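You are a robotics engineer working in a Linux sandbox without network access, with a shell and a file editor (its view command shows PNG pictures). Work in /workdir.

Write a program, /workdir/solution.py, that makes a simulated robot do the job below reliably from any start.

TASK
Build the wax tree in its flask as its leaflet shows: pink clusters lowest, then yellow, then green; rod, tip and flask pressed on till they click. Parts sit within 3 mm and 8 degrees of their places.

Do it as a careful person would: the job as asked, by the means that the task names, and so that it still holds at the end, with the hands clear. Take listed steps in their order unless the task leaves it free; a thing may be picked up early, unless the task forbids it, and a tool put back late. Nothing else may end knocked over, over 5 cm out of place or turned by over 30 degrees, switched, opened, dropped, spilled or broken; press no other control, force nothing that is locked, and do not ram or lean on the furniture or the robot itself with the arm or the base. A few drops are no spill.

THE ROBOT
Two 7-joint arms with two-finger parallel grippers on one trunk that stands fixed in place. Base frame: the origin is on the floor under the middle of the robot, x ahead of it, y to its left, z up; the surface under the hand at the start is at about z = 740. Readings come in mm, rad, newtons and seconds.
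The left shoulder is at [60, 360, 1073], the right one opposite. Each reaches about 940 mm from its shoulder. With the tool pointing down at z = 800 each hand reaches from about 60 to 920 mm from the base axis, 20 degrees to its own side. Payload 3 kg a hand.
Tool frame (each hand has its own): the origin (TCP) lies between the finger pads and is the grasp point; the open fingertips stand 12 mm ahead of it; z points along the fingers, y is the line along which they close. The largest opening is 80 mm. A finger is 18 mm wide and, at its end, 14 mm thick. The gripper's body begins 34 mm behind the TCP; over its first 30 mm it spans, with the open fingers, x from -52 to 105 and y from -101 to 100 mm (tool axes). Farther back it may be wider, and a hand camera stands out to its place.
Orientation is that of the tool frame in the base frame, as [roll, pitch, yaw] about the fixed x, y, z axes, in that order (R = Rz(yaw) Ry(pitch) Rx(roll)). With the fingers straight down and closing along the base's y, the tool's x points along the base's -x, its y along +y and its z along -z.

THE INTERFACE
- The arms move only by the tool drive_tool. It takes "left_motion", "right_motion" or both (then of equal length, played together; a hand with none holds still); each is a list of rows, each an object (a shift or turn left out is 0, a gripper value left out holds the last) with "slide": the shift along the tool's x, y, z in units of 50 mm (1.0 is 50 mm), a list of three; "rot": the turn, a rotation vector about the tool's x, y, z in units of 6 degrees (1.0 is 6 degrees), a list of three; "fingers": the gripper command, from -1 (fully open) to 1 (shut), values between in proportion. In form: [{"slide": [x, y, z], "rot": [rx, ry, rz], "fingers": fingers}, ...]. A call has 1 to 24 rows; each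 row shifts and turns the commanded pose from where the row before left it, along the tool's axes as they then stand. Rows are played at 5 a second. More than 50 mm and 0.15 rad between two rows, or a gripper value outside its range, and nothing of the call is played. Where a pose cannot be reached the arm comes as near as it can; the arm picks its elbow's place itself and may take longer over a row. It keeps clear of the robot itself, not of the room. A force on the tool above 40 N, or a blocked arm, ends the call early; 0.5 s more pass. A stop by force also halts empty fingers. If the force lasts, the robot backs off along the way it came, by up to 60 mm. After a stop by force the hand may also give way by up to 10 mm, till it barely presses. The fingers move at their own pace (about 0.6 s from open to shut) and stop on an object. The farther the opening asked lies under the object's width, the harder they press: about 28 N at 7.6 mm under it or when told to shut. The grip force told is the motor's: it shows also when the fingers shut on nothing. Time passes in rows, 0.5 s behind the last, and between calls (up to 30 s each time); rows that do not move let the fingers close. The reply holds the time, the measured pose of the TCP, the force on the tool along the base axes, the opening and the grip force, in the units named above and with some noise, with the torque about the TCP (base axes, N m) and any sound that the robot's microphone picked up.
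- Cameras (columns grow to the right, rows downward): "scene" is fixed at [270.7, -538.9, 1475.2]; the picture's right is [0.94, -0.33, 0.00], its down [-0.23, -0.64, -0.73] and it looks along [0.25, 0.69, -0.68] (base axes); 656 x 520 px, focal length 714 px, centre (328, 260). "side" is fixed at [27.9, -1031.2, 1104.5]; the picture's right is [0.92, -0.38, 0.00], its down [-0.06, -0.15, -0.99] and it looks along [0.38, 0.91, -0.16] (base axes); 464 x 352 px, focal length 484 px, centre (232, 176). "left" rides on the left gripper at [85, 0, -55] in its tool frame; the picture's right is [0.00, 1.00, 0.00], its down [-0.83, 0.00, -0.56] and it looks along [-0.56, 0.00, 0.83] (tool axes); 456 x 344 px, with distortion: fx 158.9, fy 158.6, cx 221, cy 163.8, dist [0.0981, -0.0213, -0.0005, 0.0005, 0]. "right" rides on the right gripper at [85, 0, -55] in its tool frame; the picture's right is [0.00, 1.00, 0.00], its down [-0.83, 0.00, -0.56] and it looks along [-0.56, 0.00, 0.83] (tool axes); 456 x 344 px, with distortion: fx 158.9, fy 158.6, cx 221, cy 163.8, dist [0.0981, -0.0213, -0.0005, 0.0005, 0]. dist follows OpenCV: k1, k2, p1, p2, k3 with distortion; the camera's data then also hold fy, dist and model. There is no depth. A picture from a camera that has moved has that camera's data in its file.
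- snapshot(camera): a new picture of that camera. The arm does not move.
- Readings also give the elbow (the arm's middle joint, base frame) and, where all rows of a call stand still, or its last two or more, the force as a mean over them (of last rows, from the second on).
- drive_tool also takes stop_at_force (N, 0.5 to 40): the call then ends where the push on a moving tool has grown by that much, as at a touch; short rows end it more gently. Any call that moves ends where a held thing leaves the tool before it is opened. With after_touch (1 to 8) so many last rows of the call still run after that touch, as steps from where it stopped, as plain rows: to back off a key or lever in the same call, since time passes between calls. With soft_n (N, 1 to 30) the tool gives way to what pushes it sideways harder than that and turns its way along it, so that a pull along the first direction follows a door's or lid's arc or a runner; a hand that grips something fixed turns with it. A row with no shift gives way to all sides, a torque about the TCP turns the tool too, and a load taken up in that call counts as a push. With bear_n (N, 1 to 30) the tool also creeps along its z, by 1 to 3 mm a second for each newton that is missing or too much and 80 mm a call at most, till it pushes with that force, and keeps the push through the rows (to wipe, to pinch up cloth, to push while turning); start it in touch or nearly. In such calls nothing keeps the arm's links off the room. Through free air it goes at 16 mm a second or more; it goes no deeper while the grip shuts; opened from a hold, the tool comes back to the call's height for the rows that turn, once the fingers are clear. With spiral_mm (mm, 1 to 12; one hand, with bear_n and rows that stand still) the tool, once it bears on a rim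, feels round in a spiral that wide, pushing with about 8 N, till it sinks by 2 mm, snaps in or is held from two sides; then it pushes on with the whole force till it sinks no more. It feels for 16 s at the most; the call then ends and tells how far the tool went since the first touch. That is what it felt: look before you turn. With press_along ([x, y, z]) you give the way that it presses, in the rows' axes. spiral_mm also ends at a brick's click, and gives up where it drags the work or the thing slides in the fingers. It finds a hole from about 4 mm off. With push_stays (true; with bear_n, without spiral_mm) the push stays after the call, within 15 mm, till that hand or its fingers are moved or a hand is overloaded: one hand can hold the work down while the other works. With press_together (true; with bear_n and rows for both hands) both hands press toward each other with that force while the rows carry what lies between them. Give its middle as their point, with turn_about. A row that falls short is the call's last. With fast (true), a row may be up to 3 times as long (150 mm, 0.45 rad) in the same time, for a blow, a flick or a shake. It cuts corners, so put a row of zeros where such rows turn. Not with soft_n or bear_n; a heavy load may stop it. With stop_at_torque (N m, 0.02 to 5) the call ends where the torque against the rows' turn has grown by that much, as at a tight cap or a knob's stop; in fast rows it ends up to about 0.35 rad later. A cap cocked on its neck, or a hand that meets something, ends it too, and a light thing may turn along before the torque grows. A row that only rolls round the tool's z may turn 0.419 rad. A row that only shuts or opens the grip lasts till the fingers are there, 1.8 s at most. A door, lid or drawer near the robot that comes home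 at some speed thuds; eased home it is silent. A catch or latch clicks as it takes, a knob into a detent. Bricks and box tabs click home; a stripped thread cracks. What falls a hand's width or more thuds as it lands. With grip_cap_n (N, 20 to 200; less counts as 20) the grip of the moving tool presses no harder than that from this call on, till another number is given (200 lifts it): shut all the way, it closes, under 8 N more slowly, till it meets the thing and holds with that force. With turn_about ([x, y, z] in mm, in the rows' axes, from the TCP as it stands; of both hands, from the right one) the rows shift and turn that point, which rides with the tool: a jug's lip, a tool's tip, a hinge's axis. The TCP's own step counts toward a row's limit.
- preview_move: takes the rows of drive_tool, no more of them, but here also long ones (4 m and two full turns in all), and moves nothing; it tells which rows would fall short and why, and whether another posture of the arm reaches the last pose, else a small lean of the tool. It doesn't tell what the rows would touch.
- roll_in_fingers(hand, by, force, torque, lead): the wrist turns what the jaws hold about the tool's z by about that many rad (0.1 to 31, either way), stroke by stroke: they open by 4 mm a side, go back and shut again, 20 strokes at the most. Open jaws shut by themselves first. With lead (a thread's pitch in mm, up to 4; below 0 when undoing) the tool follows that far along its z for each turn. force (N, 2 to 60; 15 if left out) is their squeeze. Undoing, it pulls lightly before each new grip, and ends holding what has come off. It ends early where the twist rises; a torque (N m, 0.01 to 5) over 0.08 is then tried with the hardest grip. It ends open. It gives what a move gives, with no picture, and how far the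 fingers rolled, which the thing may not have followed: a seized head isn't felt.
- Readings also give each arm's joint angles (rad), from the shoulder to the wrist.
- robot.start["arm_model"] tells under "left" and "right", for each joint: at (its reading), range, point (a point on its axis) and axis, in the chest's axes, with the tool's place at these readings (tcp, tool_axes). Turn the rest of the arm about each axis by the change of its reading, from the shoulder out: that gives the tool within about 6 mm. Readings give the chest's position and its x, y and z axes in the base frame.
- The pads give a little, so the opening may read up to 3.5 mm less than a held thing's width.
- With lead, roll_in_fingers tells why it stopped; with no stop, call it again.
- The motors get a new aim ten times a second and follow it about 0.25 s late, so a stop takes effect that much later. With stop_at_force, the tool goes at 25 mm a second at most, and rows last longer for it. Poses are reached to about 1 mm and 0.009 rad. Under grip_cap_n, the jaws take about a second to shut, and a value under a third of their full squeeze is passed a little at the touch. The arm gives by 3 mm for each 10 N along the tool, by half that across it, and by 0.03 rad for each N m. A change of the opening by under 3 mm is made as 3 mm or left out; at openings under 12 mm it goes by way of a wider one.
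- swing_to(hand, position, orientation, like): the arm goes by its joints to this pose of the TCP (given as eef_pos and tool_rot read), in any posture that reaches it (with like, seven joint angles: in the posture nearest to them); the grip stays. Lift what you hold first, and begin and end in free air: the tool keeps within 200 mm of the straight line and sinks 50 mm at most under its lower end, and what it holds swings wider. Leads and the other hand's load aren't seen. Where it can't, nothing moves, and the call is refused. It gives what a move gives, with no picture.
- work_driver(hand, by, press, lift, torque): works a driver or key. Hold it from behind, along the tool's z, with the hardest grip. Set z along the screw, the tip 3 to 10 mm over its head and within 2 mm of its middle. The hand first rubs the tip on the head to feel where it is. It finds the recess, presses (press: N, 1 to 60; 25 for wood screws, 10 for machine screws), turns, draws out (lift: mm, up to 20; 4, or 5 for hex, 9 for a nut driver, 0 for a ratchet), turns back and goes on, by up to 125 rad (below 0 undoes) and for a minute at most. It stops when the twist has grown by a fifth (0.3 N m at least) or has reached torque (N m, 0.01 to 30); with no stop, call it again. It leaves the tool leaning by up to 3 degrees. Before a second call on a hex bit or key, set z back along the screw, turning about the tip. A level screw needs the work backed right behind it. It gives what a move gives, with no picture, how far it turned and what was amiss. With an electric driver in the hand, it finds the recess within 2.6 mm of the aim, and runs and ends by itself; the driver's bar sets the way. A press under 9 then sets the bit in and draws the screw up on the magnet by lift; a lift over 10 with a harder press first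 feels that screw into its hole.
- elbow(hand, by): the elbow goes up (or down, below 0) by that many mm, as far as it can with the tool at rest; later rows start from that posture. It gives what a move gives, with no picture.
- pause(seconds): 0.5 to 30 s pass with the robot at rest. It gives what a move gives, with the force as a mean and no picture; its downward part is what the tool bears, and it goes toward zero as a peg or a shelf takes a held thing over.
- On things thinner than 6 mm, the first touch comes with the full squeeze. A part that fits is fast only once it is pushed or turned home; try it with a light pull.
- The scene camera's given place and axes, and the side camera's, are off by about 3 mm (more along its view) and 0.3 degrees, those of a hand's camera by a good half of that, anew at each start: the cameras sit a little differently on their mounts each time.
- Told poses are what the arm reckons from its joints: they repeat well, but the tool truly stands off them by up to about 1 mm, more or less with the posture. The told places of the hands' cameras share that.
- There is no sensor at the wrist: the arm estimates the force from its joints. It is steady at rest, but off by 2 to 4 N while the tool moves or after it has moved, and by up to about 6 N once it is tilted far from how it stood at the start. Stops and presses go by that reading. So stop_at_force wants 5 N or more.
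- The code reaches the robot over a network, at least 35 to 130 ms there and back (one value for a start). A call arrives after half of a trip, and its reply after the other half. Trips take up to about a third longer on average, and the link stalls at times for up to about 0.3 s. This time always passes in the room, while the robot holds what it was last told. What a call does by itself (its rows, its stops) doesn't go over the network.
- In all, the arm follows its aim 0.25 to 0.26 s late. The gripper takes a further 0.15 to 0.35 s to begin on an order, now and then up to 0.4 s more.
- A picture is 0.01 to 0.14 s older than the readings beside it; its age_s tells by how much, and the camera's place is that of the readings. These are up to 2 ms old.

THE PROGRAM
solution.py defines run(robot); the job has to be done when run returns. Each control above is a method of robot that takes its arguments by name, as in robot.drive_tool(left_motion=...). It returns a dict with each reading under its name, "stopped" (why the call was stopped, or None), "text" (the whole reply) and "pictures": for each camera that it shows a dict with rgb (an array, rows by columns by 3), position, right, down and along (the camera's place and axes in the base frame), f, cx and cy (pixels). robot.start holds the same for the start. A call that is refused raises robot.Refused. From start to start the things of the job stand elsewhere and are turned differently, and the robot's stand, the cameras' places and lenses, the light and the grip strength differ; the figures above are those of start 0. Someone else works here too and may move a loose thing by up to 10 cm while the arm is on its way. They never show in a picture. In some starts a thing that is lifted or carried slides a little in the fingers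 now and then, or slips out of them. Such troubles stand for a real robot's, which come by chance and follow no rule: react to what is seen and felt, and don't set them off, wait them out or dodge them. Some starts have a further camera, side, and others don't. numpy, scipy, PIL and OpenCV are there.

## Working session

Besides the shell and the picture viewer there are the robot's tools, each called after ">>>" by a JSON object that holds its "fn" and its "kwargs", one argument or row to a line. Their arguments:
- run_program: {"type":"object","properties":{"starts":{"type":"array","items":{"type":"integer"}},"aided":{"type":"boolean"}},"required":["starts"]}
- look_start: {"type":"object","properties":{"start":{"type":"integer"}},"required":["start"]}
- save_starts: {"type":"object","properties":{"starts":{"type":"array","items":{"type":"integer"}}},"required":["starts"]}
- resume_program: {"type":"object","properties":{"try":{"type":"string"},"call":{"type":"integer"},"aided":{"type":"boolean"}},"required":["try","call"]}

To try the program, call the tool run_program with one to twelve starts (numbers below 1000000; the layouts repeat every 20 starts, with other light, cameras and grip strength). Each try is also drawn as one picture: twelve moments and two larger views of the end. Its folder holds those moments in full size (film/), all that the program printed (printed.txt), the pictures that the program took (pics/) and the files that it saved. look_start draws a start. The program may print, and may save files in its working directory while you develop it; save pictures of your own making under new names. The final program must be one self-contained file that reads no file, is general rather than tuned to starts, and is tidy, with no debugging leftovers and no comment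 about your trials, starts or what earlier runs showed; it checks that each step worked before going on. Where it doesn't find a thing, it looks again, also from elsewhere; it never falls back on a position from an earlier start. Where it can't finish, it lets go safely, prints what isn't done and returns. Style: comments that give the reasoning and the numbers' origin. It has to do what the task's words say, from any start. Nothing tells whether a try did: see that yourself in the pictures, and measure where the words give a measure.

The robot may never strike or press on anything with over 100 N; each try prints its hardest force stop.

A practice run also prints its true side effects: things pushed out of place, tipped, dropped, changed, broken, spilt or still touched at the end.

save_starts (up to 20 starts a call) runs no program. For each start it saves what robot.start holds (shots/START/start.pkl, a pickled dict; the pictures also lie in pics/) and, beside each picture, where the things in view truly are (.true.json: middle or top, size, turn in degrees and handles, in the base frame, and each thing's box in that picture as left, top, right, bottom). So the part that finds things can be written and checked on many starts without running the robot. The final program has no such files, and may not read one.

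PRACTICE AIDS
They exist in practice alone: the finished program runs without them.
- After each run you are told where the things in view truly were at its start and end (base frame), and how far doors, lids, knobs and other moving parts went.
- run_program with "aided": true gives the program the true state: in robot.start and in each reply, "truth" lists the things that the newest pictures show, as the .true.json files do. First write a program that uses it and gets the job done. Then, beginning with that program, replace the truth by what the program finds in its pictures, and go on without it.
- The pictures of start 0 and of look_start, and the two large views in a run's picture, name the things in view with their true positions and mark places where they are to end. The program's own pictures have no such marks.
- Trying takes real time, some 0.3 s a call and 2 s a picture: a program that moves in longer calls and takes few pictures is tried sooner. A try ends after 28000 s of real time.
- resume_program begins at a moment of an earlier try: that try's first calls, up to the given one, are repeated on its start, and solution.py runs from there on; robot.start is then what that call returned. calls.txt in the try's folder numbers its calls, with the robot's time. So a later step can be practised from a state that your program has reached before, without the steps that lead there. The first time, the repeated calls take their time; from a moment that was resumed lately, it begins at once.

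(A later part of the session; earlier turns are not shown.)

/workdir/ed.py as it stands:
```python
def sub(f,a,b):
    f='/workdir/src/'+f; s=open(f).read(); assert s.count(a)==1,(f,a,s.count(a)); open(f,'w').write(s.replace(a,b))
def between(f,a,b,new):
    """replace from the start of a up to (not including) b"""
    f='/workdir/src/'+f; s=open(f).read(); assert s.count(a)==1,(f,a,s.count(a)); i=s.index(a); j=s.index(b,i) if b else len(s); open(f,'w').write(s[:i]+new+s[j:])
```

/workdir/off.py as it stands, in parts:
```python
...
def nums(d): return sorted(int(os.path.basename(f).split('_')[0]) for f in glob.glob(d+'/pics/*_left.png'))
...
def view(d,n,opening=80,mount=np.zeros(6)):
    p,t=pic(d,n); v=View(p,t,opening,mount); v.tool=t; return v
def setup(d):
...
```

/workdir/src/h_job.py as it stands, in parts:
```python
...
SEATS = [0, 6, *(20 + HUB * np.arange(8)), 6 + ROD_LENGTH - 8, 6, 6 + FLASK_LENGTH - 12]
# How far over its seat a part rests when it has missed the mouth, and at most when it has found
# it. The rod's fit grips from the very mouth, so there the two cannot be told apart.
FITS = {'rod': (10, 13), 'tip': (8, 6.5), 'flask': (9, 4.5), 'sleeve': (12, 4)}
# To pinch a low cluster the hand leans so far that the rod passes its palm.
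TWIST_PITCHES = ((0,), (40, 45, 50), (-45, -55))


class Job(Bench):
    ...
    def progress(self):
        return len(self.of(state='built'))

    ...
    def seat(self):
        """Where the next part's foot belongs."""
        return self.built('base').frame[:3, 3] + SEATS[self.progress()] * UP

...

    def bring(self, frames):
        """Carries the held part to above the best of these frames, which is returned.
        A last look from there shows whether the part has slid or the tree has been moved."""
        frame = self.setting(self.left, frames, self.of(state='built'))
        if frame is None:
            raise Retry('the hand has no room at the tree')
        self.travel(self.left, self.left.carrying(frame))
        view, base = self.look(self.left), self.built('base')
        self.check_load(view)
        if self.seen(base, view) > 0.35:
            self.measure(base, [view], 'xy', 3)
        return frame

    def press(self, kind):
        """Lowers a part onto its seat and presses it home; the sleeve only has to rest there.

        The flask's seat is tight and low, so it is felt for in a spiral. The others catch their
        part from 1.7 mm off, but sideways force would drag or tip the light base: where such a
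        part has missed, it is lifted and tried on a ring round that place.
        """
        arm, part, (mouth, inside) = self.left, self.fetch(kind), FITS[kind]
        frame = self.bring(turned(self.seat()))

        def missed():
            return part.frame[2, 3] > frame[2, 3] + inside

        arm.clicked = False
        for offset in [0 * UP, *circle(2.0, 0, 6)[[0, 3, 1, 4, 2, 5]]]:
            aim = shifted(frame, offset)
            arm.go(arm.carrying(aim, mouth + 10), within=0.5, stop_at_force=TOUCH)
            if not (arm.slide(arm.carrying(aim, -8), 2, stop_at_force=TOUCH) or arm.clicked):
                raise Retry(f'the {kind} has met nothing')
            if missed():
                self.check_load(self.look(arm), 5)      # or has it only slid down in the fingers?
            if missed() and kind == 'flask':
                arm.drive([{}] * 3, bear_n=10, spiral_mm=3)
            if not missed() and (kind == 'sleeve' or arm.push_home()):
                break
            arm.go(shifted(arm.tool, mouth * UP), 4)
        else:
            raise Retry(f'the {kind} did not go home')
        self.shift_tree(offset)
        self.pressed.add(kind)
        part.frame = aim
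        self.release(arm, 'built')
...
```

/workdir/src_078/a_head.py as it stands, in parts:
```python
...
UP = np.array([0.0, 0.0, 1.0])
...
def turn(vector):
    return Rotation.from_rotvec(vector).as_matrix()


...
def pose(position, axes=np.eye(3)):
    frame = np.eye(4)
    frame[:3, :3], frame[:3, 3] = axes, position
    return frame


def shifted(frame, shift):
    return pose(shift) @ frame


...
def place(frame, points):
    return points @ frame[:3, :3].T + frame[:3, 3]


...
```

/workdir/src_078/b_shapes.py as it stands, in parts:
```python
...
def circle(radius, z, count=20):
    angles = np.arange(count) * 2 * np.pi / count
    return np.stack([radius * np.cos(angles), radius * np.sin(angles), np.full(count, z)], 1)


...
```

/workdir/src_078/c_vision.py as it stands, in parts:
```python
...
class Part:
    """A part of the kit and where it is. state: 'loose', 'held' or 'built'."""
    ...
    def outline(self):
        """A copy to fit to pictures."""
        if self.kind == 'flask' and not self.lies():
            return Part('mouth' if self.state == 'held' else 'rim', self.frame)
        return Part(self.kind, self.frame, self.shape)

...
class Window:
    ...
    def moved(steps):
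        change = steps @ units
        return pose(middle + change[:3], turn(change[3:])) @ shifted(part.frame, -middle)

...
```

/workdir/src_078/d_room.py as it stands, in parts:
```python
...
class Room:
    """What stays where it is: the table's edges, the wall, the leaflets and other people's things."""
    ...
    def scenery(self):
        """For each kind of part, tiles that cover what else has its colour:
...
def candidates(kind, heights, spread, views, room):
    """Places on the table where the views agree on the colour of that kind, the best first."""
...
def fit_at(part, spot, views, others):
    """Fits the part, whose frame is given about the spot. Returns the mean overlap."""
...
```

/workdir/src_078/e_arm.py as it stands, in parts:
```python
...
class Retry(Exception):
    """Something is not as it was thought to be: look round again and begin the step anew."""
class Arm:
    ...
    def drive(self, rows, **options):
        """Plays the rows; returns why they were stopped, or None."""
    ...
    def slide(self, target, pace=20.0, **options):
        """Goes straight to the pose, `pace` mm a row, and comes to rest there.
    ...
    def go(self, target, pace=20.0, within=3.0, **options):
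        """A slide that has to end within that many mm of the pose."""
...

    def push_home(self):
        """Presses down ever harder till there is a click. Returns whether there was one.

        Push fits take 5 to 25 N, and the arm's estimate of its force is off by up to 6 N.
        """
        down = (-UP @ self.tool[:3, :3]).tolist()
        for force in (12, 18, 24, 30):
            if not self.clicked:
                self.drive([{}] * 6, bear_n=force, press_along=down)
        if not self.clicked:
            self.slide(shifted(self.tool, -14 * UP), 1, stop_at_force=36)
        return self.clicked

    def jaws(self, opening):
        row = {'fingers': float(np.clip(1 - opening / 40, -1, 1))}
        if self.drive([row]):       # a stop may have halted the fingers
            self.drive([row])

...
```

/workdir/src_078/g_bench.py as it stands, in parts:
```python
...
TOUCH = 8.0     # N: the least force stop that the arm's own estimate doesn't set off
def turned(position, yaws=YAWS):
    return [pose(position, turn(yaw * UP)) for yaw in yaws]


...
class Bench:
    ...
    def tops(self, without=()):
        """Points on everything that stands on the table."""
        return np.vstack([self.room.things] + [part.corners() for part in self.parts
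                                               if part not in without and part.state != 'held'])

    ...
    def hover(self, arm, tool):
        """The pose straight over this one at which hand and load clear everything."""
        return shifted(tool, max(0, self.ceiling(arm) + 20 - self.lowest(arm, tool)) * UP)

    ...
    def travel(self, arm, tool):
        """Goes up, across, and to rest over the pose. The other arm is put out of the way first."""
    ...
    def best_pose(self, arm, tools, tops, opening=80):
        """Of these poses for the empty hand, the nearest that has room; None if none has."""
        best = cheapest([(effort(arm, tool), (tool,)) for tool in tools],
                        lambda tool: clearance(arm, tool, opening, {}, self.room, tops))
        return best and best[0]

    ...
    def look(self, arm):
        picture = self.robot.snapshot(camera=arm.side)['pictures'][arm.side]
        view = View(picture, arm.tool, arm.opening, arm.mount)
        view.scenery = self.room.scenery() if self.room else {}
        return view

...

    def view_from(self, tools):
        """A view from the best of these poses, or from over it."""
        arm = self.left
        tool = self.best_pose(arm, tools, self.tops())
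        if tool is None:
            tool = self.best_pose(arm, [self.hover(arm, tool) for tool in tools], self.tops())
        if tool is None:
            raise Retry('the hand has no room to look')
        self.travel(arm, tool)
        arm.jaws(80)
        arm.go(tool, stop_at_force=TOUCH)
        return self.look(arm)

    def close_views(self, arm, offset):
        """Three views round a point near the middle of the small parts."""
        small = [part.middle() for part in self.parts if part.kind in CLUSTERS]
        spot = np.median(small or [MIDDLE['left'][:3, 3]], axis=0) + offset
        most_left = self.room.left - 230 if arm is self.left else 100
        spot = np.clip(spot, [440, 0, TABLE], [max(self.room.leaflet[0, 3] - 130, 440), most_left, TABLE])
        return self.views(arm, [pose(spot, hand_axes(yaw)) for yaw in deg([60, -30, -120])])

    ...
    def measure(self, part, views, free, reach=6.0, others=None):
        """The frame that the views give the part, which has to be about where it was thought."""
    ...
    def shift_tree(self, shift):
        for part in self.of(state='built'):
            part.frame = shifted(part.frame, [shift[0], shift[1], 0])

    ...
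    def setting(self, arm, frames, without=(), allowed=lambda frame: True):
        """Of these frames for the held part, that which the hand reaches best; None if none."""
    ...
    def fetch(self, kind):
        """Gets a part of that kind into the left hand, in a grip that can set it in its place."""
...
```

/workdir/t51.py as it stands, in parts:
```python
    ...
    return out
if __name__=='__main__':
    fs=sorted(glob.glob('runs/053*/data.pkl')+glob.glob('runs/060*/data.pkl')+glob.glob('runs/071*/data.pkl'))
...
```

>>> {"fn": "resume_program", "kwargs": {
  "try": "078_start1047",
  "call": 398,
  "aided": true
}}

```text
start 1047: the program ran to its end; ended at 632 s after 8 calls; force stops 7, the hardest at 76 N; side effects: wax rod is still touched; picture: runs/081_start1047/film.png
truly, at the start (base frame, mm): sprue base middle [435.0, 115.0, 748.0], turned -3.0 degrees; bead cluster middle [583.0, -112.0, 746.0], turned 25.0 degrees; bead cluster middle [445.0, 214.0, 746.0], turned -102.0 degrees; disc cluster middle [699.0, 73.0, 746.0], turned -14.0 degrees; disc cluster middle [445.0, -133.0, 746.0], turned 164.0 degrees; earring cluster middle [487.0, 313.0, 746.0], turned -110.0 degrees; earring cluster middle [604.0, 186.0, 746.0], turned -62.0 degrees; earring cluster middle [696.0, 194.0, 746.0], turned -171.0 degrees; earring cluster middle [506.0, 199.0, 746.0], turned -96.0 degrees; flask sleeve middle [403.0, 4.0, 757.0], turned 17.0 degrees; sprue rod middle [655.0, 20.0, 805.0], turned -90.0 degrees; wax tip middle [631.0, 68.0, 747.0], turned -11.0 degrees; casting flask middle [536.0, 68.0, 770.0], turned 81.0 degrees; hatch panel middle [640.0, -263.0, 786.0], turned 180.0 degrees; barrel panel middle [640.0,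 -305.0, 786.0], turned 0.0 degrees; barrel panel middle [640.0, -343.0, 786.0], turned 0.0 degrees
truly, at the end (base frame, mm): sprue base middle [632.0, 326.0, 754.0], turned -2.0 degrees; bead cluster middle [583.0, -112.0, 746.0], turned 25.0 degrees; bead cluster middle [445.0, 214.0, 746.0], turned -102.0 degrees; disc cluster middle [699.0, 73.0, 746.0], turned -14.0 degrees; disc cluster middle [445.0, -133.0, 746.0], turned 164.0 degrees; earring cluster middle [487.0, 313.0, 746.0], turned -110.0 degrees; earring cluster middle [604.0, 186.0, 746.0], turned -62.0 degrees; earring cluster middle [696.0, 194.0, 746.0], turned -171.0 degrees; earring cluster middle [506.0, 199.0, 746.0], turned -96.0 degrees; flask sleeve middle [403.0, 4.0, 757.0], turned 17.0 degrees; sprue rod middle [632.0, 325.0, 808.0], turned 5.0 degrees; wax tip middle [631.0, 68.0, 747.0], turned -11.0 degrees; casting flask middle [536.0, 68.0, 770.0], turned 81.0 degrees; wax tree leaflet middle [887.0, 185.0, 873.0], turned -97.0 degrees; bearing bush middle [408.0, -425.0, 748.0], turned -90.0 degrees; contact ring middle [465.0, -454.0, 746.0], turned -90.0 degrees
[630.7 328.3 833.1] [-0.006, 0.004, -1.0] [('base', [631.0, 327.0, 748.0], 0, [740.0, 756.0]), ('rod', [630.0, 328.0, 811.0], 3, [
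12 [631.7 327.9 833.1] [-1.4, 1.5, 11.5] [-0.14, 0.09, 0.04] None
18 [632.  327.5 833.1] [-3.3, 1.3, 19.8] [-0.09, 0.24, 0.05] None
24 [632.5 327.5 833.2] [-4.2, -0.5, 25.3] [-0.16, 0.28, 0.04] None
30 [633.1 326.9 833. ] [-6.2, -0.4, 31.0] [-0.11, 0.4, 0.03] None
[('base', [631.0, 327.0, 748.0], 0, [740.0, 756.0]), ('rod', [633.0, 327.0, 811.0], 3, [755.0, 867.0])]
[7 632s] STOP drive_tool row 6 (left hand): passed its limit at 76 N (the readings are from after the stop) [632.7, 325.2, 830.9] 
[7 632s] heard: snap
[632.7 325.2 830.9] [-0.1, 1.6, -1.3] stopped in row 6 (left hand): the force on the tool passed its limit at 76 N (the readings a
[('base', [632.0, 325.0, 754.0], 1, [745.0, 763.0]), ('rod', [633.0, 325.0, 808.0], 1, [752.0, 863.0])]
[8 632s] cpu 0
```

```bash
cd /workdir
cat > t54.py <<'E'
import glob,re,numpy as np,collections
np.set_printoptions(precision=1,suppress=True,linewidth=200)
Z=collections.defaultdict(list); B=collections.defaultdict(list)
for f in sorted(glob.glob('runs/0[4-7]*/log.txt')):
    kind=None
    for l in open(f):
        m=re.search(r'PICK \w+ (\w+)',l)
        if m: kind=m[1]
        m=re.search(r'PUSH (\w+) calls (\d+) \[(.*)\]',l)
        if m: Z[kind].append((int(m[2]),float(m[3].split()[2]),f.split('/')[1]))
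        m=re.search(r'meas base built xy ov ([\d.]+) d \[(.*?)\].*err (\S+) (\S+)',l)
        if m: B[kind].append([float(m[1]),np.hypot(*map(float,m[2].split()[:2])),np.hypot(float(m[3]),float(m[4]))])
for k,v in Z.items(): print(k,sorted(collections.Counter(x[0] for x in v).items()),'z',np.percentile([x[1] for x in v],[0,2,10,50,90]),[x[2] for x in v if x[0]>=4])
for k,v in B.items(): v=np.array(v); print(k,len(v),'d',np.percentile(v[:,1],[50,90,98,100]),'err',np.percentile(v[:,2],[50,90,98,100]))
E
python3 t54.py; cat runs/0[4-7]*/printed.txt | grep "^Step 2" | sed 's/row [0-9]*/row/' | cut -c1-80 | sort | uniq -c
```

```text
rod [(1, 21), (2, 65), (3, 2)] z [828.4 829.2 829.5 830.  830.7] []
tip [(0, 3), (1, 64), (2, 14)] z [862.6 863.1 863.6 864.2 864.7] []
flask [(0, 2), (2, 2), (3, 60), (4, 12), (5, 1)] z [851.3 854.3 854.9 855.5 856. ] ['040_start53', '042_start68', '044_start76', '045_start202', '053_start341', '053_start346', '053_start348', '053_start353', '053_start359', '060_start346', '071_start400', '071_start402', '071_start404']
rod 89 d [0.3 0.5 0.6 1.4] err [0.6 1.4 1.6 2.3]
pink 172 d [0.6 0.9 1.3 1.9] err [0.7 1.3 1.9 2.5]
yellow 172 d [0.6 1.1 1.6 2.3] err [0.7 1.3 2.  2.4]
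green 344 d [0.6 1.2 1.7 2.2] err [0.8 1.5 2.3 2.7]
tip 84 d [0.6 1.3 1.7 2. ] err [0.8 1.5 1.8 2.5]
      1 Step 2 (rod): stopped (left hand): the held thing left the tool; the commanded p
      7 Step 2 (rod): stopped in row (left hand): the held thing left the tool; the comm
     11 Step 2 (rod): the rod is not where it should be.
```

```bash
cd /workdir && cat > p_tmp.py <<'E'
from ed import *
between('e_arm.py',"    def push_home(self):","    def jaws(self",
'''    def push_home(self, most):
        """Presses down ever harder, up to `most` N, till there is a click. Returns whether there was."""
        down = (-UP @ self.tool[:3, :3]).tolist()
        for force in range(12, most + 1, 6):
            if self.clicked:
                break
            if force <= 30:
                self.drive([{}] * 6, bear_n=force, press_along=down)
            else:       # more cannot be asked for, but the arm is a spring of about 4 N a mm
                self.slide(shifted(self.tool, -force / 4.2 * UP), 1)
        return self.clicked

''')
between('h_job.py',"# How far over its seat a part rests","# To pinch a low cluster",
'''# How far over its seat a part rests when it has missed the mouth, and at most when it has found
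# it. The rod's fit grips from the very mouth, so there the two cannot be told apart.
# Then the hardest push: the fits take about 15, 10 and 23 N, and the arm's estimate is off by up
# to 6 N. More would shove the rod back to the palm, which then strikes it home at the click.
FITS = {'rod': (10, 13, 24), 'tip': (8, 6.5, 30), 'flask': (9, 4.5, 36), 'sleeve': (12, 4, 0)}
''')
sub('h_job.py',"""        part has missed, it is lifted and tried on a ring round that place.
        \"\"\"
        arm, part, (mouth, inside) = self.left, self.fetch(kind), FITS[kind]
        frame = self.bring(turned(self.seat()))
""","""        part has missed, it is lifted and tried on a ring round that place. The rod gets a second
        ring, since a tilt of 2 degrees in the fingers puts its foot 3 mm off.
        \"\"\"
        arm, part, (mouth, inside, most) = self.left, self.fetch(kind), FITS[kind]
        frame = self.bring(turned(self.seat()))
        offsets = [0 * UP, *circle(2, 0, 6)[[0, 3, 1, 4, 2, 5]]]
        if kind == 'rod':
            offsets += list(circle(4, 0, 10)[np.arange(0, 30, 3) % 10])
""")
sub('h_job.py',"        for offset in [0 * UP, *circle(2.0, 0, 6)[[0, 3, 1, 4, 2, 5]]]:\n","        for offset in offsets:\n")
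sub('h_job.py',"arm.push_home())","arm.push_home(most))")
between('h_job.py',"    def bring(self, frames):","        frame = self.setting(self.left",
'''    def bring(self, frames):
        """Carries the held part to above the best of these frames, which is returned.
        A last look from there shows whether the part has slid or the tree has been moved.
        It is good to 1 mm only for the bare base, which a rod that was in it may have dragged."""
''')
sub('h_job.py',"""            self.measure(base, [view], 'xy', 3)
        return frame
""","""            shift = (self.measure(base, [view], 'xy', 3) - base.frame)[:3, 3]
            if self.progress() == 1 and np.linalg.norm(shift) > 1:
                self.shift_tree(shift)
                frame = shifted(frame, shift)
        return frame
""")
between('g_bench.py',"    def view_from(self, tools):","    def close_views",
'''    def view_from(self, tools):
        """A view from the best of these poses; from over it if they lack room or the hand is full."""
        arm = self.left
        tool = None if arm.load else self.best_pose(arm, tools, self.tops())
        if tool is None:
            tool = self.best_pose(arm, [self.hover(arm, tool) for tool in tools], self.tops())
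        if tool is None:
            raise Retry('the hand has no room to look')
        self.travel(arm, tool)
        if not arm.load:
            arm.jaws(80)
        arm.go(tool, stop_at_force=TOUCH)
        return self.look(arm)

''')
E
python3 p_tmp.py; ./mk.sh
cat > t55.py <<'E'
from off import *
from multiprocessing import Pool
def one(a):
    d,first=a; m=setup(d); N=[n for n in nums(d) if n>0]
    room=Room([view(d,n) for n in N[:6]]); i=N.index(first) if first else 6
    views=[view(d,n,80,m) for n in N[i-6:i+3]]
    for v in views: v.scenery=room.scenery()
    out=[]
    spots=candidates('rod',(35,55,75,95,115),4,views,room)[:4]
    for rest in (pose(10*UP),np.eye(4),pose(10*UP,turn([0,.1,0]))):
        best=(0,np.eye(4))
        for s in spots:
            p=Part('rod',rest).outline(); o=fit_at(p,s,views,[])
            if o>best[0]: best=(o,p.frame)
        out.append('%.2f'%best[0])
    return '%s %s %s lean %.1f foot %s'%(d[-4:],first,out,np.degrees(np.arccos(best[1][2,2])),best[1][:3,3].round())
if __name__=='__main__':
    J=[('runs/078_start1047',n) for n in (128,182,236,287,340)]+[(d,0) for d in sorted(glob.glob('runs/078_*')+glob.glob('runs/077_start103[0-4]'))]
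    print('\n'.join(Pool(4).map(one,J,1)))
E
python3 -c "from off import *; setup('runs/078_start1047')"; timeout 550 python3 t55.py
```

```text
1047 128 ['0.56', '0.58', '0.85'] lean 16.7 foot [626. 328. 748.]
1047 182 ['0.57', '0.56', '0.85'] lean 15.8 foot [627. 329. 751.]
1047 236 ['0.56', '0.58', '0.84'] lean 16.6 foot [626. 328. 749.]
1047 287 ['0.57', '0.59', '0.85'] lean 16.7 foot [626. 328. 749.]
1047 340 ['0.56', '0.59', '0.86'] lean 17.3 foot [625. 328. 751.]
1030 0 ['0.93', '0.84', '0.93'] lean 0.1 foot [605.  20. 750.]
1031 0 ['0.93', '0.83', '0.93'] lean 0.8 foot [555.  18. 750.]
1032 0 ['0.91', '0.82', '0.91'] lean 0.7 foot [655.  18. 750.]
1033 0 ['0.88', '0.78', '0.88'] lean 0.6 foot [755.  18. 751.]
1034 0 ['0.94', '0.83', '0.94'] lean 0.3 foot [654.  19. 751.]
1040 0 ['0.95', '0.85', '0.95'] lean 0.7 foot [555.  19. 750.]
1041 0 ['0.92', '0.81', '0.92'] lean 0.9 foot [754.  17. 750.]
1042 0 ['0.95', '0.85', '0.96'] lean 0.2 foot [605.  70. 751.]
1043 0 ['0.95', '0.86', '0.96'] lean 0.4 foot [605. 119. 750.]
1044 0 ['0.92', '0.81', '0.92'] lean 0.7 foot [654.  20. 750.]
1045 0 ['0.94', '0.85', '0.94'] lean 0.4 foot [604. 119. 750.]
1046 0 ['0.96', '0.84', '0.96'] lean 0.7 foot [755.  18. 750.]
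1047 0 ['0.91', '0.82', '0.92'] lean 0.6 foot [656.  19. 750.]
1048 0 ['0.94', '0.84', '0.94'] lean 0.4 foot [554.  19. 750.]
1049 0 ['0.91', '0.83', '0.91'] lean 0.2 foot [555.  19. 750.]
```

```bash
cd /workdir && wc -l src/*.py && cat src/g_bench.py
```

```text
   74 src/a_head.py
   82 src/b_shapes.py
  284 src/c_vision.py
  182 src/d_room.py
  186 src/e_arm.py
  191 src/f_plan.py
  420 src/g_bench.py
  333 src/h_job.py
  138 src/z_dev.py
 1890 total


# ----------------------------------------------------------------------------------------- bench
KIT = {'rod': 1, 'base': 1, 'sleeve': 1, 'flask': 1, 'pink': 2, 'tip': 1, 'yellow': 2, 'green': 4}
PARKED = {'left': pose([330, 330, 1120], DOWN), 'right': pose([300, -480, 1120], DOWN)}
MIDDLE = {'left': pose([450, 150, 1080], DOWN), 'right': pose([450, -200, 1080], DOWN)}
# Two rows of views, from over the leaflet's top (1005) and no nearer the wall than the shoulder.
SURVEY = ([pose([420, y, 1045], hand_axes(0, deg(20))) for y in (340, 120, -100)]
          + [pose([620, y, 1035], hand_axes(0, deg(10))) for y in (-80, 130, 340)])
ELSEWHERE = [(0, 0, 0), (-100, -150, 0), (100, 150, 0), (100, -150, 0), (-100, 150, 0)]
TOUCH = 8.0     # N: the least force stop that the arm's own estimate doesn't set off


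def turned(position, yaws=YAWS):
    return [pose(position, turn(yaw * UP)) for yaw in yaws]


def effort(arm, tool):
    """A pose's cost: the turn to it, and a camera that looks toward the robot and the green floor."""
    return 3 * angle_between(arm.tool, tool) + 25 * max(tool[0, 0], 0)


class Bench:
    """The two arms and what they know of the table: looking, moving about, taking and leaving."""

    def __init__(self, robot):
        self.robot = robot
        self.left, self.right = Arm(robot, 'left'), Arm(robot, 'right')
        self.room, self.parts, self.just_surveyed = None, [], False
        self.failed = []        # the tool's poses in grips that were reached for and came to nothing
        self.handled = set()    # the kinds that have been in a hand, and so may have fallen
        self.shifts = []        # the kinds of the parts that seemed to have shifted in the fingers
        self.offsets = itertools.cycle(ELSEWHERE)

    def of(self, kind=None, state=None):
        return [part for part in self.parts if kind in (None, part.kind) and state in (None, part.state)]

    def tops(self, without=()):
        """Points on everything that stands on the table."""
        return np.vstack([self.room.things] + [part.corners() for part in self.parts
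                                               if part not in without and part.state != 'held'])

    # -- moving about

    def lowest(self, arm, tool):
        pieces = hand_pieces(80, arm.load)
        return place(tool, np.vstack([piece for piece, _ in pieces]))[:, 2].min()

    def ceiling(self, arm):
        """The height above which all is free where that arm works, save the leaflet and the wall."""
        if not self.parts:
            return TABLE + 200
        tops = self.tops()
        if arm is self.left:
            tops = tops[tops[:, 1] > self.room.left - KIT_WIDTH]
        return tops[:, 2].max(initial=TABLE + FLASK_LENGTH) + 10

    def hover(self, arm, tool):
        """The pose straight over this one at which hand and load clear everything."""
        return shifted(tool, max(0, self.ceiling(arm) + 20 - self.lowest(arm, tool)) * UP)

    def rise(self, arm):
        target = self.hover(arm, arm.tool)
        if target[2, 3] > arm.tool[2, 3] + 3:
            arm.go(target, 30, within=8)

    def way_is_free(self, arm, postures):
        pieces, ceiling = hand_pieces(80, arm.load), self.ceiling(arm)
        for start, end in zip(postures, postures[1:]):
            for joints in np.linspace(start, end, 16)[1:-1]:
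                tool = arm.tool_at(joints)
                if self.lowest(arm, tool) < ceiling or (
                        self.room and wall_gap(arm, joints, tool, pieces, self.room) < 0):
                    return False
        return True

    def travel(self, arm, tool):
        """Goes up, across, and to rest over the pose. The other arm is put out of the way first."""
        other = self.right if arm is self.left else self.left
        if distance(other.tool, PARKED[other.side]) > 50 and tool is not PARKED[arm.side]:
            self.travel(other, PARKED[other.side])
        self.rise(arm)
        target = self.hover(arm, tool)
        goal = arm.solve(target)
        if goal is None:
            raise Retry(f'the {arm.side} hand cannot get over its aim')
        way = [goal]
        if not self.way_is_free(arm, [arm.joints, goal]):       # turn the hand in mid-air instead
            middle = arm.solve(MIDDLE[arm.side])[:6]
            way = [np.append(middle, arm.joints[6]), np.append(middle, goal[6]), goal]
        for joints in way:
            if any(part.kind in ('tip', 'flask', 'sleeve') for part in arm.load):
                # Lost at a swing's speed, these would roll far: they go by slow rows.
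                for stage in np.linspace(arm.joints, joints, 5)[1:]:
                    arm.go(arm.tool_at(stage), 10, within=10)
                    arm.swing(stage)
            else:
                arm.swing(joints)
        arm.go(target)

    def best_pose(self, arm, tools, tops, opening=80):
        """Of these poses for the empty hand, the nearest that has room; None if none has."""
        best = cheapest([(effort(arm, tool), (tool,)) for tool in tools],
                        lambda tool: clearance(arm, tool, opening, {}, self.room, tops))
        return best and best[0]

    # -- looking

    def look(self, arm):
        picture = self.robot.snapshot(camera=arm.side)['pictures'][arm.side]
        view = View(picture, arm.tool, arm.opening, arm.mount)
        view.scenery = self.room.scenery() if self.room else {}
        return view

    def views(self, arm, tools):
        views = []
        for tool in tools:
            self.travel(arm, tool)
            views.append(self.look(arm))
        return views

    def view_from(self, tools):
        """A view from the best of these poses; from over it if they lack room or the hand is full."""
        arm = self.left
        tool = None if arm.load else self.best_pose(arm, tools, self.tops())
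        if tool is None:
            tool = self.best_pose(arm, [self.hover(arm, tool) for tool in tools], self.tops())
        if tool is None:
            raise Retry('the hand has no room to look')
        self.travel(arm, tool)
        if not arm.load:
            arm.jaws(80)
        arm.go(tool, stop_at_force=TOUCH)
        return self.look(arm)

    def close_views(self, arm, offset):
        """Three views round a point near the middle of the small parts."""
        small = [part.middle() for part in self.parts if part.kind in CLUSTERS]
        spot = np.median(small or [MIDDLE['left'][:3, 3]], axis=0) + offset
        most_left = self.room.left - 230 if arm is self.left else 100
        spot = np.clip(spot, [440, 0, TABLE], [max(self.room.leaflet[0, 3] - 130, 440), most_left, TABLE])
        return self.views(arm, [pose(spot, hand_axes(yaw)) for yaw in deg([60, -30, -120])])

    def besides(self, part):
        return [other for other in self.parts if other is not part]

    def seen(self, part, view):
        """How much of the part that view can show, from 0 to 1."""
        return Window(view, part.outline(), self.besides(part), 0).seen

    def measure(self, part, views, free, reach=6.0, others=None):
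        """The frame that the views give the part, which has to be about where it was thought."""
        probe = part.outline()
        overlap = fit(probe, views, others or self.besides(part), free, reach) or 0
        least = 0.25 if probe.kind == 'rim' else 0.5    # a rim is lost where the leaflet is behind it
        if overlap < least or distance(probe.frame, part.frame) > 2 * reach:
            raise Retry(f'the {part.kind} is not where it should be')
        return probe.frame

    def check_load(self, view, slack=3.0):
        """The part must still sit in the left hand as it was taken, or have slid straight down.
        Against the far background its outline reads some 1 mm off, so less than 2 is let be.
        A shift that shows again after a fresh grip is the camera's, so each one widens the slack."""
        arm, (part,) = self.left, self.left.load
        if self.seen(part, view) < 0.35:
            return
        slid = part.outline()
        window = Window(view, slid, self.besides(part), 20)
        drop = max(np.arange(0, 36, 1.0), key=lambda drop: window.overlap(shifted(part.frame, -drop * UP)))
        slid.frame = shifted(part.frame, -drop * UP * (drop >= 2))
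        shift = distance(self.measure(slid, [view], 'xy', 4, self.besides(part)), slid.frame)
        if shift > slack + 0.7 * self.shifts.count(part.kind):
            self.shifts.append(part.kind)
            raise Retry(f'the {part.kind} has shifted in the fingers')
        part.frame, arm.load[part] = slid.frame, np.linalg.inv(arm.tool) @ slid.frame

    def swap_ends(self, sleeve, views):
        """Turns the sleeve's frame end for end if that fits the views better, and says so.
        Only a close look through it tells: the true way round then gains 0.03 or more."""
        ends = Part('sleeve', sleeve.frame), Part('sleeve', sleeve.frame @ END_FOR_END['sleeve'])
        kept, swapped = (fit(end, views, self.besides(sleeve), free_axes(end), 3) or 0 for end in ends)
        if swapped < kept + 0.005:
            return False
        sleeve.frame = ends[1].frame
        return True

    def look_round_tip(self, tip):
        """Finds which way up it rests, in views from all four sides that have room."""
        spot, views = np.append(tip.middle()[:2], TABLE), []
        for yaws in np.split(YAWS, 4):
            tools = [pose(spot + 45 * UP, hand_axes(yaw)) for yaw in yaws[:3]]
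            if self.best_pose(self.left, tools, self.tops()) is not None:
                views.append(self.view_from(tools))
        tip.frame = fallen_tip(spot, views, self.besides(tip))

    def inspect(self, view):
        """Someone else may have moved a part into the hand's way: those in full view are checked."""
        for part in self.of(state='loose'):
            if np.linalg.norm(part.middle() - view.position) < 330 and self.seen(part, view) > 0.9:
                self.measure(part, [view], 'xy')

    def find_kit(self, views):
        """Finds anew all that is loose, and the base with whatever has been built on it."""
        self.parts = [part for part in self.parts if part.state != 'loose']
        for base in self.of('base', 'built'):
            for found in find('base', 1, views, self.room, self.of(state='held')):
                if distance(found.frame, base.frame) > 8:
                    self.shift_tree((found.frame - base.frame)[:3, 3])
        for kind, count in KIT.items():
            if len(self.of(kind)) < count:
                self.parts += find(kind, count - len(self.of(kind)), views, self.room, self.parts)

    def shift_tree(self, shift):
        for part in self.of(state='built'):
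            part.frame = shifted(part.frame, [shift[0], shift[1], 0])

    def survey(self):
        """Finds the kit and maps the rest; each time, the close views are taken from elsewhere."""
        for _ in range(3):
            views, first = self.views(self.left, SURVEY), self.room is None
            if first:
                self.room = Room(views)
                self.left.wall = self.room.wall
                for view in views:
                    view.scenery = self.room.scenery()
            self.find_kit(views)
            views += self.close_views(self.left, next(self.offsets))
            if first:
                self.left.mount = calibrate(views, self.parts)
            self.find_kit(views)
            if len(self.parts) == sum(KIT.values()):
                break
        self.room.map_things(views, self.parts)
        self.just_surveyed = True

    # -- taking and leaving

    def choose(self, parts, without=()):
        """The best (arm, part, grip) for any of these parts, or None. The right arm only fetches."""
        tops = {part: self.tops([part, *without]) for part in parts}

        def failures(tool):
            return sum(distance(tool, other) < 30 and angle_between(tool, other) < deg(25)
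                       for other in self.failed)

        options = [(grip.cost + 40 * (arm is self.right) + 20 * failures(grip.tool()), (arm, part, grip))
                   for arm in (self.left, self.right) for part in parts for grip in grips(part)]
        return cheapest(options, lambda arm, part, grip: grip_gap(arm, grip, self.room, tops[part]))

    def blocker(self, parts):
        """The choice of a grip on a loose part that is in the way of all grips on one of these."""
        for part in parts:
            gaps = {other: np.linalg.norm(other.middle() - part.middle())
                    for other in self.of(state='loose') if other is not part and other.kind != 'rod'}
            near = sorted((other for other in gaps if gaps[other] < 200), key=gaps.get)
            for count, other in enumerate(near, 1):
                if self.choose([part], near[:count]):
                    return self.choose([other])
        return None

    def take(self, arm, part, grip):
        """Looks from the side and then from close above the grip, and shuts the jaws on the part.

        A view is sure only of what lies across it. The jaws will centre the part across the
        second view, so it is the first that decides how well the part is known in the hand.
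        Returns False where the close look has shown that the part needs another grip.
        """
        def aim(height=0.0):
            return shifted(part.frame @ np.linalg.inv(grip.hold), height * UP)

        if not arm.mount.any():
            arm.mount = calibrate(self.close_views(arm, 0), self.parts)
        part.frame, middle = grip.frame, part.middle()
        sides = [self.hover(arm, spun(aim(), yaw, middle)) for yaw in deg([90, -90])]
        side = self.best_pose(arm, sides, self.tops()) if grip.good and not grip.tipping else None
        self.failed.append(aim())       # till it has worked
        views = self.views(arm, [aim() if side is None else side])
        if not self.just_surveyed:
            self.inspect(views[0])
        self.just_surveyed = False
        part.frame = self.measure(part, views, free_axes(part), 8)
        self.travel(arm, aim())
        arm.jaws(grip.opening)
        fingertips = place(aim(), np.vstack(finger_shape(grip.opening)))[:, 2].min()
        above = part.corners()[:, 2].max() + 12 - fingertips
        arm.go(aim(above), stop_at_force=TOUCH)
        views.append(self.look(arm))
        if part.kind == 'sleeve' and grip.good and self.swap_ends(part, views):
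            self.failed.pop()
            return False
        # With two sides, a free height takes up what shadows add to the outline's lower edge.
        part.frame = self.measure(part, views, free_axes(part) + 'z' * (side is not None), 3)
        part.frame[2, 3] = grip.frame[2, 3]
        arm.go(aim(above - 6), within=0.8, stop_at_force=TOUCH)
        arm.go(aim(), within=0.8, stop_at_force=TOUCH)
        if part.kind in CLUSTERS:       # on their way to a hub the jaws may meet the fans
            met = arm.pinch(grip.width, sooner=4 * (grip.width == HUB_WIDTH))
        else:
            # Taken as a whole, both rubber parts push back with 6 N or more when squeezed by so much.
            give = {'base': 8, 'sleeve': 0.38 * grip.width}.get(part.kind, 0) if grip.width > 10 else 0
            met = arm.clamp(grip.width, give)
        if not met:
            arm.jaws(grip.opening)
            raise Retry(f'the jaws missed the {part.kind}')
        self.failed.pop()
        self.handled.add(part.kind)
        hold = np.linalg.inv(arm.tool) @ part.frame
        hold[1, 3] = grip.hold[1, 3]        # the jaws have centred it
        arm.grip = grip._replace(frame=part.frame, hold=hold)
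        arm.load, arm.taken, part.state = {part: hold}, (arm.tool, arm.opening), 'held'
        return True

    def tip_over(self, arm):
        part, = arm.load
        for tool in arm.grip.arc():
            arm.go(tool, 12, within=4)
        arm.slide(shifted(arm.tool, -5 * UP), 2, stop_at_force=6)
        part.frame = arm.grip.frame @ arm.grip.tipping[-1]
        part.frame[2, 3] -= part.corners()[:, 2].min() - TABLE
        self.release(arm, 'loose')

    def release(self, arm, state):
        """Opens just enough to come free, and goes up."""
        part, = arm.load
        arm.load, part.state = {}, state
        arm.jaws(arm.grip.opening)
        arm.go(shifted(arm.tool, 30 * UP), 10)
        self.rise(arm)

    def free_spots(self, margin):
        """Places on the table in easy reach, those with the most room round them first."""
        spots = GRID[::4, ::4].reshape(-1, 3) + TABLE * UP
        spots = spots[self.room.inside(spots, margin) & (spots[:, 1] > self.room.left - KIT_WIDTH + 100)]
        room = cKDTree(self.tops()[:, :2]).query(spots[:, :2])[0]
        reach = np.linalg.norm((spots - self.left.pivots[0])[:, :2], axis=1)
        cost = (-np.minimum(room, 150) + np.maximum(abs(reach - 520) - 130, 0)
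                + np.maximum(spots[:, 1] - self.room.left + 200, 0)
                + np.maximum(spots[:, 0] - self.room.leaflet[0, 3] + 160, 0)
                + np.linalg.norm((spots - self.left.tool[:3, 3])[:, :2], axis=1) / 20)
        return spots[np.argsort(cost)][:150]

    def setting(self, arm, frames, without=(), allowed=lambda frame: True):
        """Of these frames for the held part, that which the hand reaches best; None if none."""
        tops = self.tops(without)

        def gap(frame):
            room = clearance(arm, arm.carrying(frame), arm.grip.opening, arm.load, self.room, tops)
            return room if room < 0 or allowed(frame) else -1

        best = cheapest([(effort(arm, arm.carrying(frame)), (frame,)) for frame in frames], gap)
        return best and best[0]

    def put_down(self, arm, suits=lambda spot: True):
        """Puts the held part at a free spot from which the left hand can take it well.
        Returns whether there was one; if not, the part goes back to where it was taken."""
        (part, hold), = arm.load.items()
        if abs(hold[2, 2]) < 0.3:       # it will lie, and may roll
            rest, margin = LYING[part.kind], 130
        else:
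            rest, margin = END_FOR_END[part.kind] if hold[2, 2] > 0 else np.eye(4), 80
        tops, taken = self.tops(), []

        def handy(frame):
            return any(grip_gap(self.left, grip, self.room, tops) > 6
                       for grip in grips(Part(part.kind, frame)) if grip.good and grip.cost < 12)

        for spot in self.free_spots(margin):
            if any(np.linalg.norm(spot - other) < 70 for other in taken) or not suits(spot):
                continue
            frame = self.setting(arm, [frame @ rest for frame in turned(spot)], allowed=handy)
            if frame is None:
                continue
            self.travel(arm, arm.carrying(frame))
            view = self.look(arm)
            ground = np.vstack([circle(radius, 0) for radius in (10, 20, 30, 40)]) + spot
            shown = view.open & (cv2.dilate(view.draw([part.corners()]), np.ones((15, 15))) == 0)
            if view.sample(shown & (view.mask('table') < 0.5), ground).sum() > 8:
                taken.append(spot)
                continue
            arm.go(arm.carrying(frame, 30), stop_at_force=TOUCH)    # the part may have slid down
            # A gentle grip cannot feel the table; a firm one goes on till it does.
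            arm.slide(arm.carrying(frame, 0.5 if part.kind in CLUSTERS else -4), 2, stop_at_force=6)
            part.frame = pose([*part.frame[:2, 3], frame[2, 3]], frame[:3, :3])
            self.release(arm, 'loose')
            return True
        self.put_back(arm)
        return False

    def put_back(self, arm):
        """Lowers the held part where it was taken, till it touches."""
        tool, _ = arm.taken
        self.travel(arm, tool)
        arm.go(self.hover(arm, tool), within=0.8)
        arm.slide(tool, 3, stop_at_force=6)
        self.release(arm, 'loose')

    def fetch(self, kind):
        """Gets a part of that kind into the left hand, in a grip that can set it in its place."""
        if self.of(kind, 'held'):
            return self.of(kind, 'held')[0]
        for _ in range(8):
            parts = self.of(kind, 'loose')
            if kind == 'tip' and kind in self.handled and parts and parts[0].middle()[2] < TABLE + 20:
                self.look_round_tip(parts[0])
            choice = self.choose(parts) or self.blocker(parts)
            if choice is None:
                break
            arm, part, grip = choice
            if not self.take(arm, part, grip):
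                continue
            if grip.tipping:
                self.tip_over(arm)
                continue
            arm.go(shifted(arm.tool, 25 * UP), 8)
            self.rise(arm)
            if part in parts and arm is self.left and grip.good:
                return part
            if not self.put_down(arm):
                break
        raise Retry(f'no {kind} lies where it can be taken')
```

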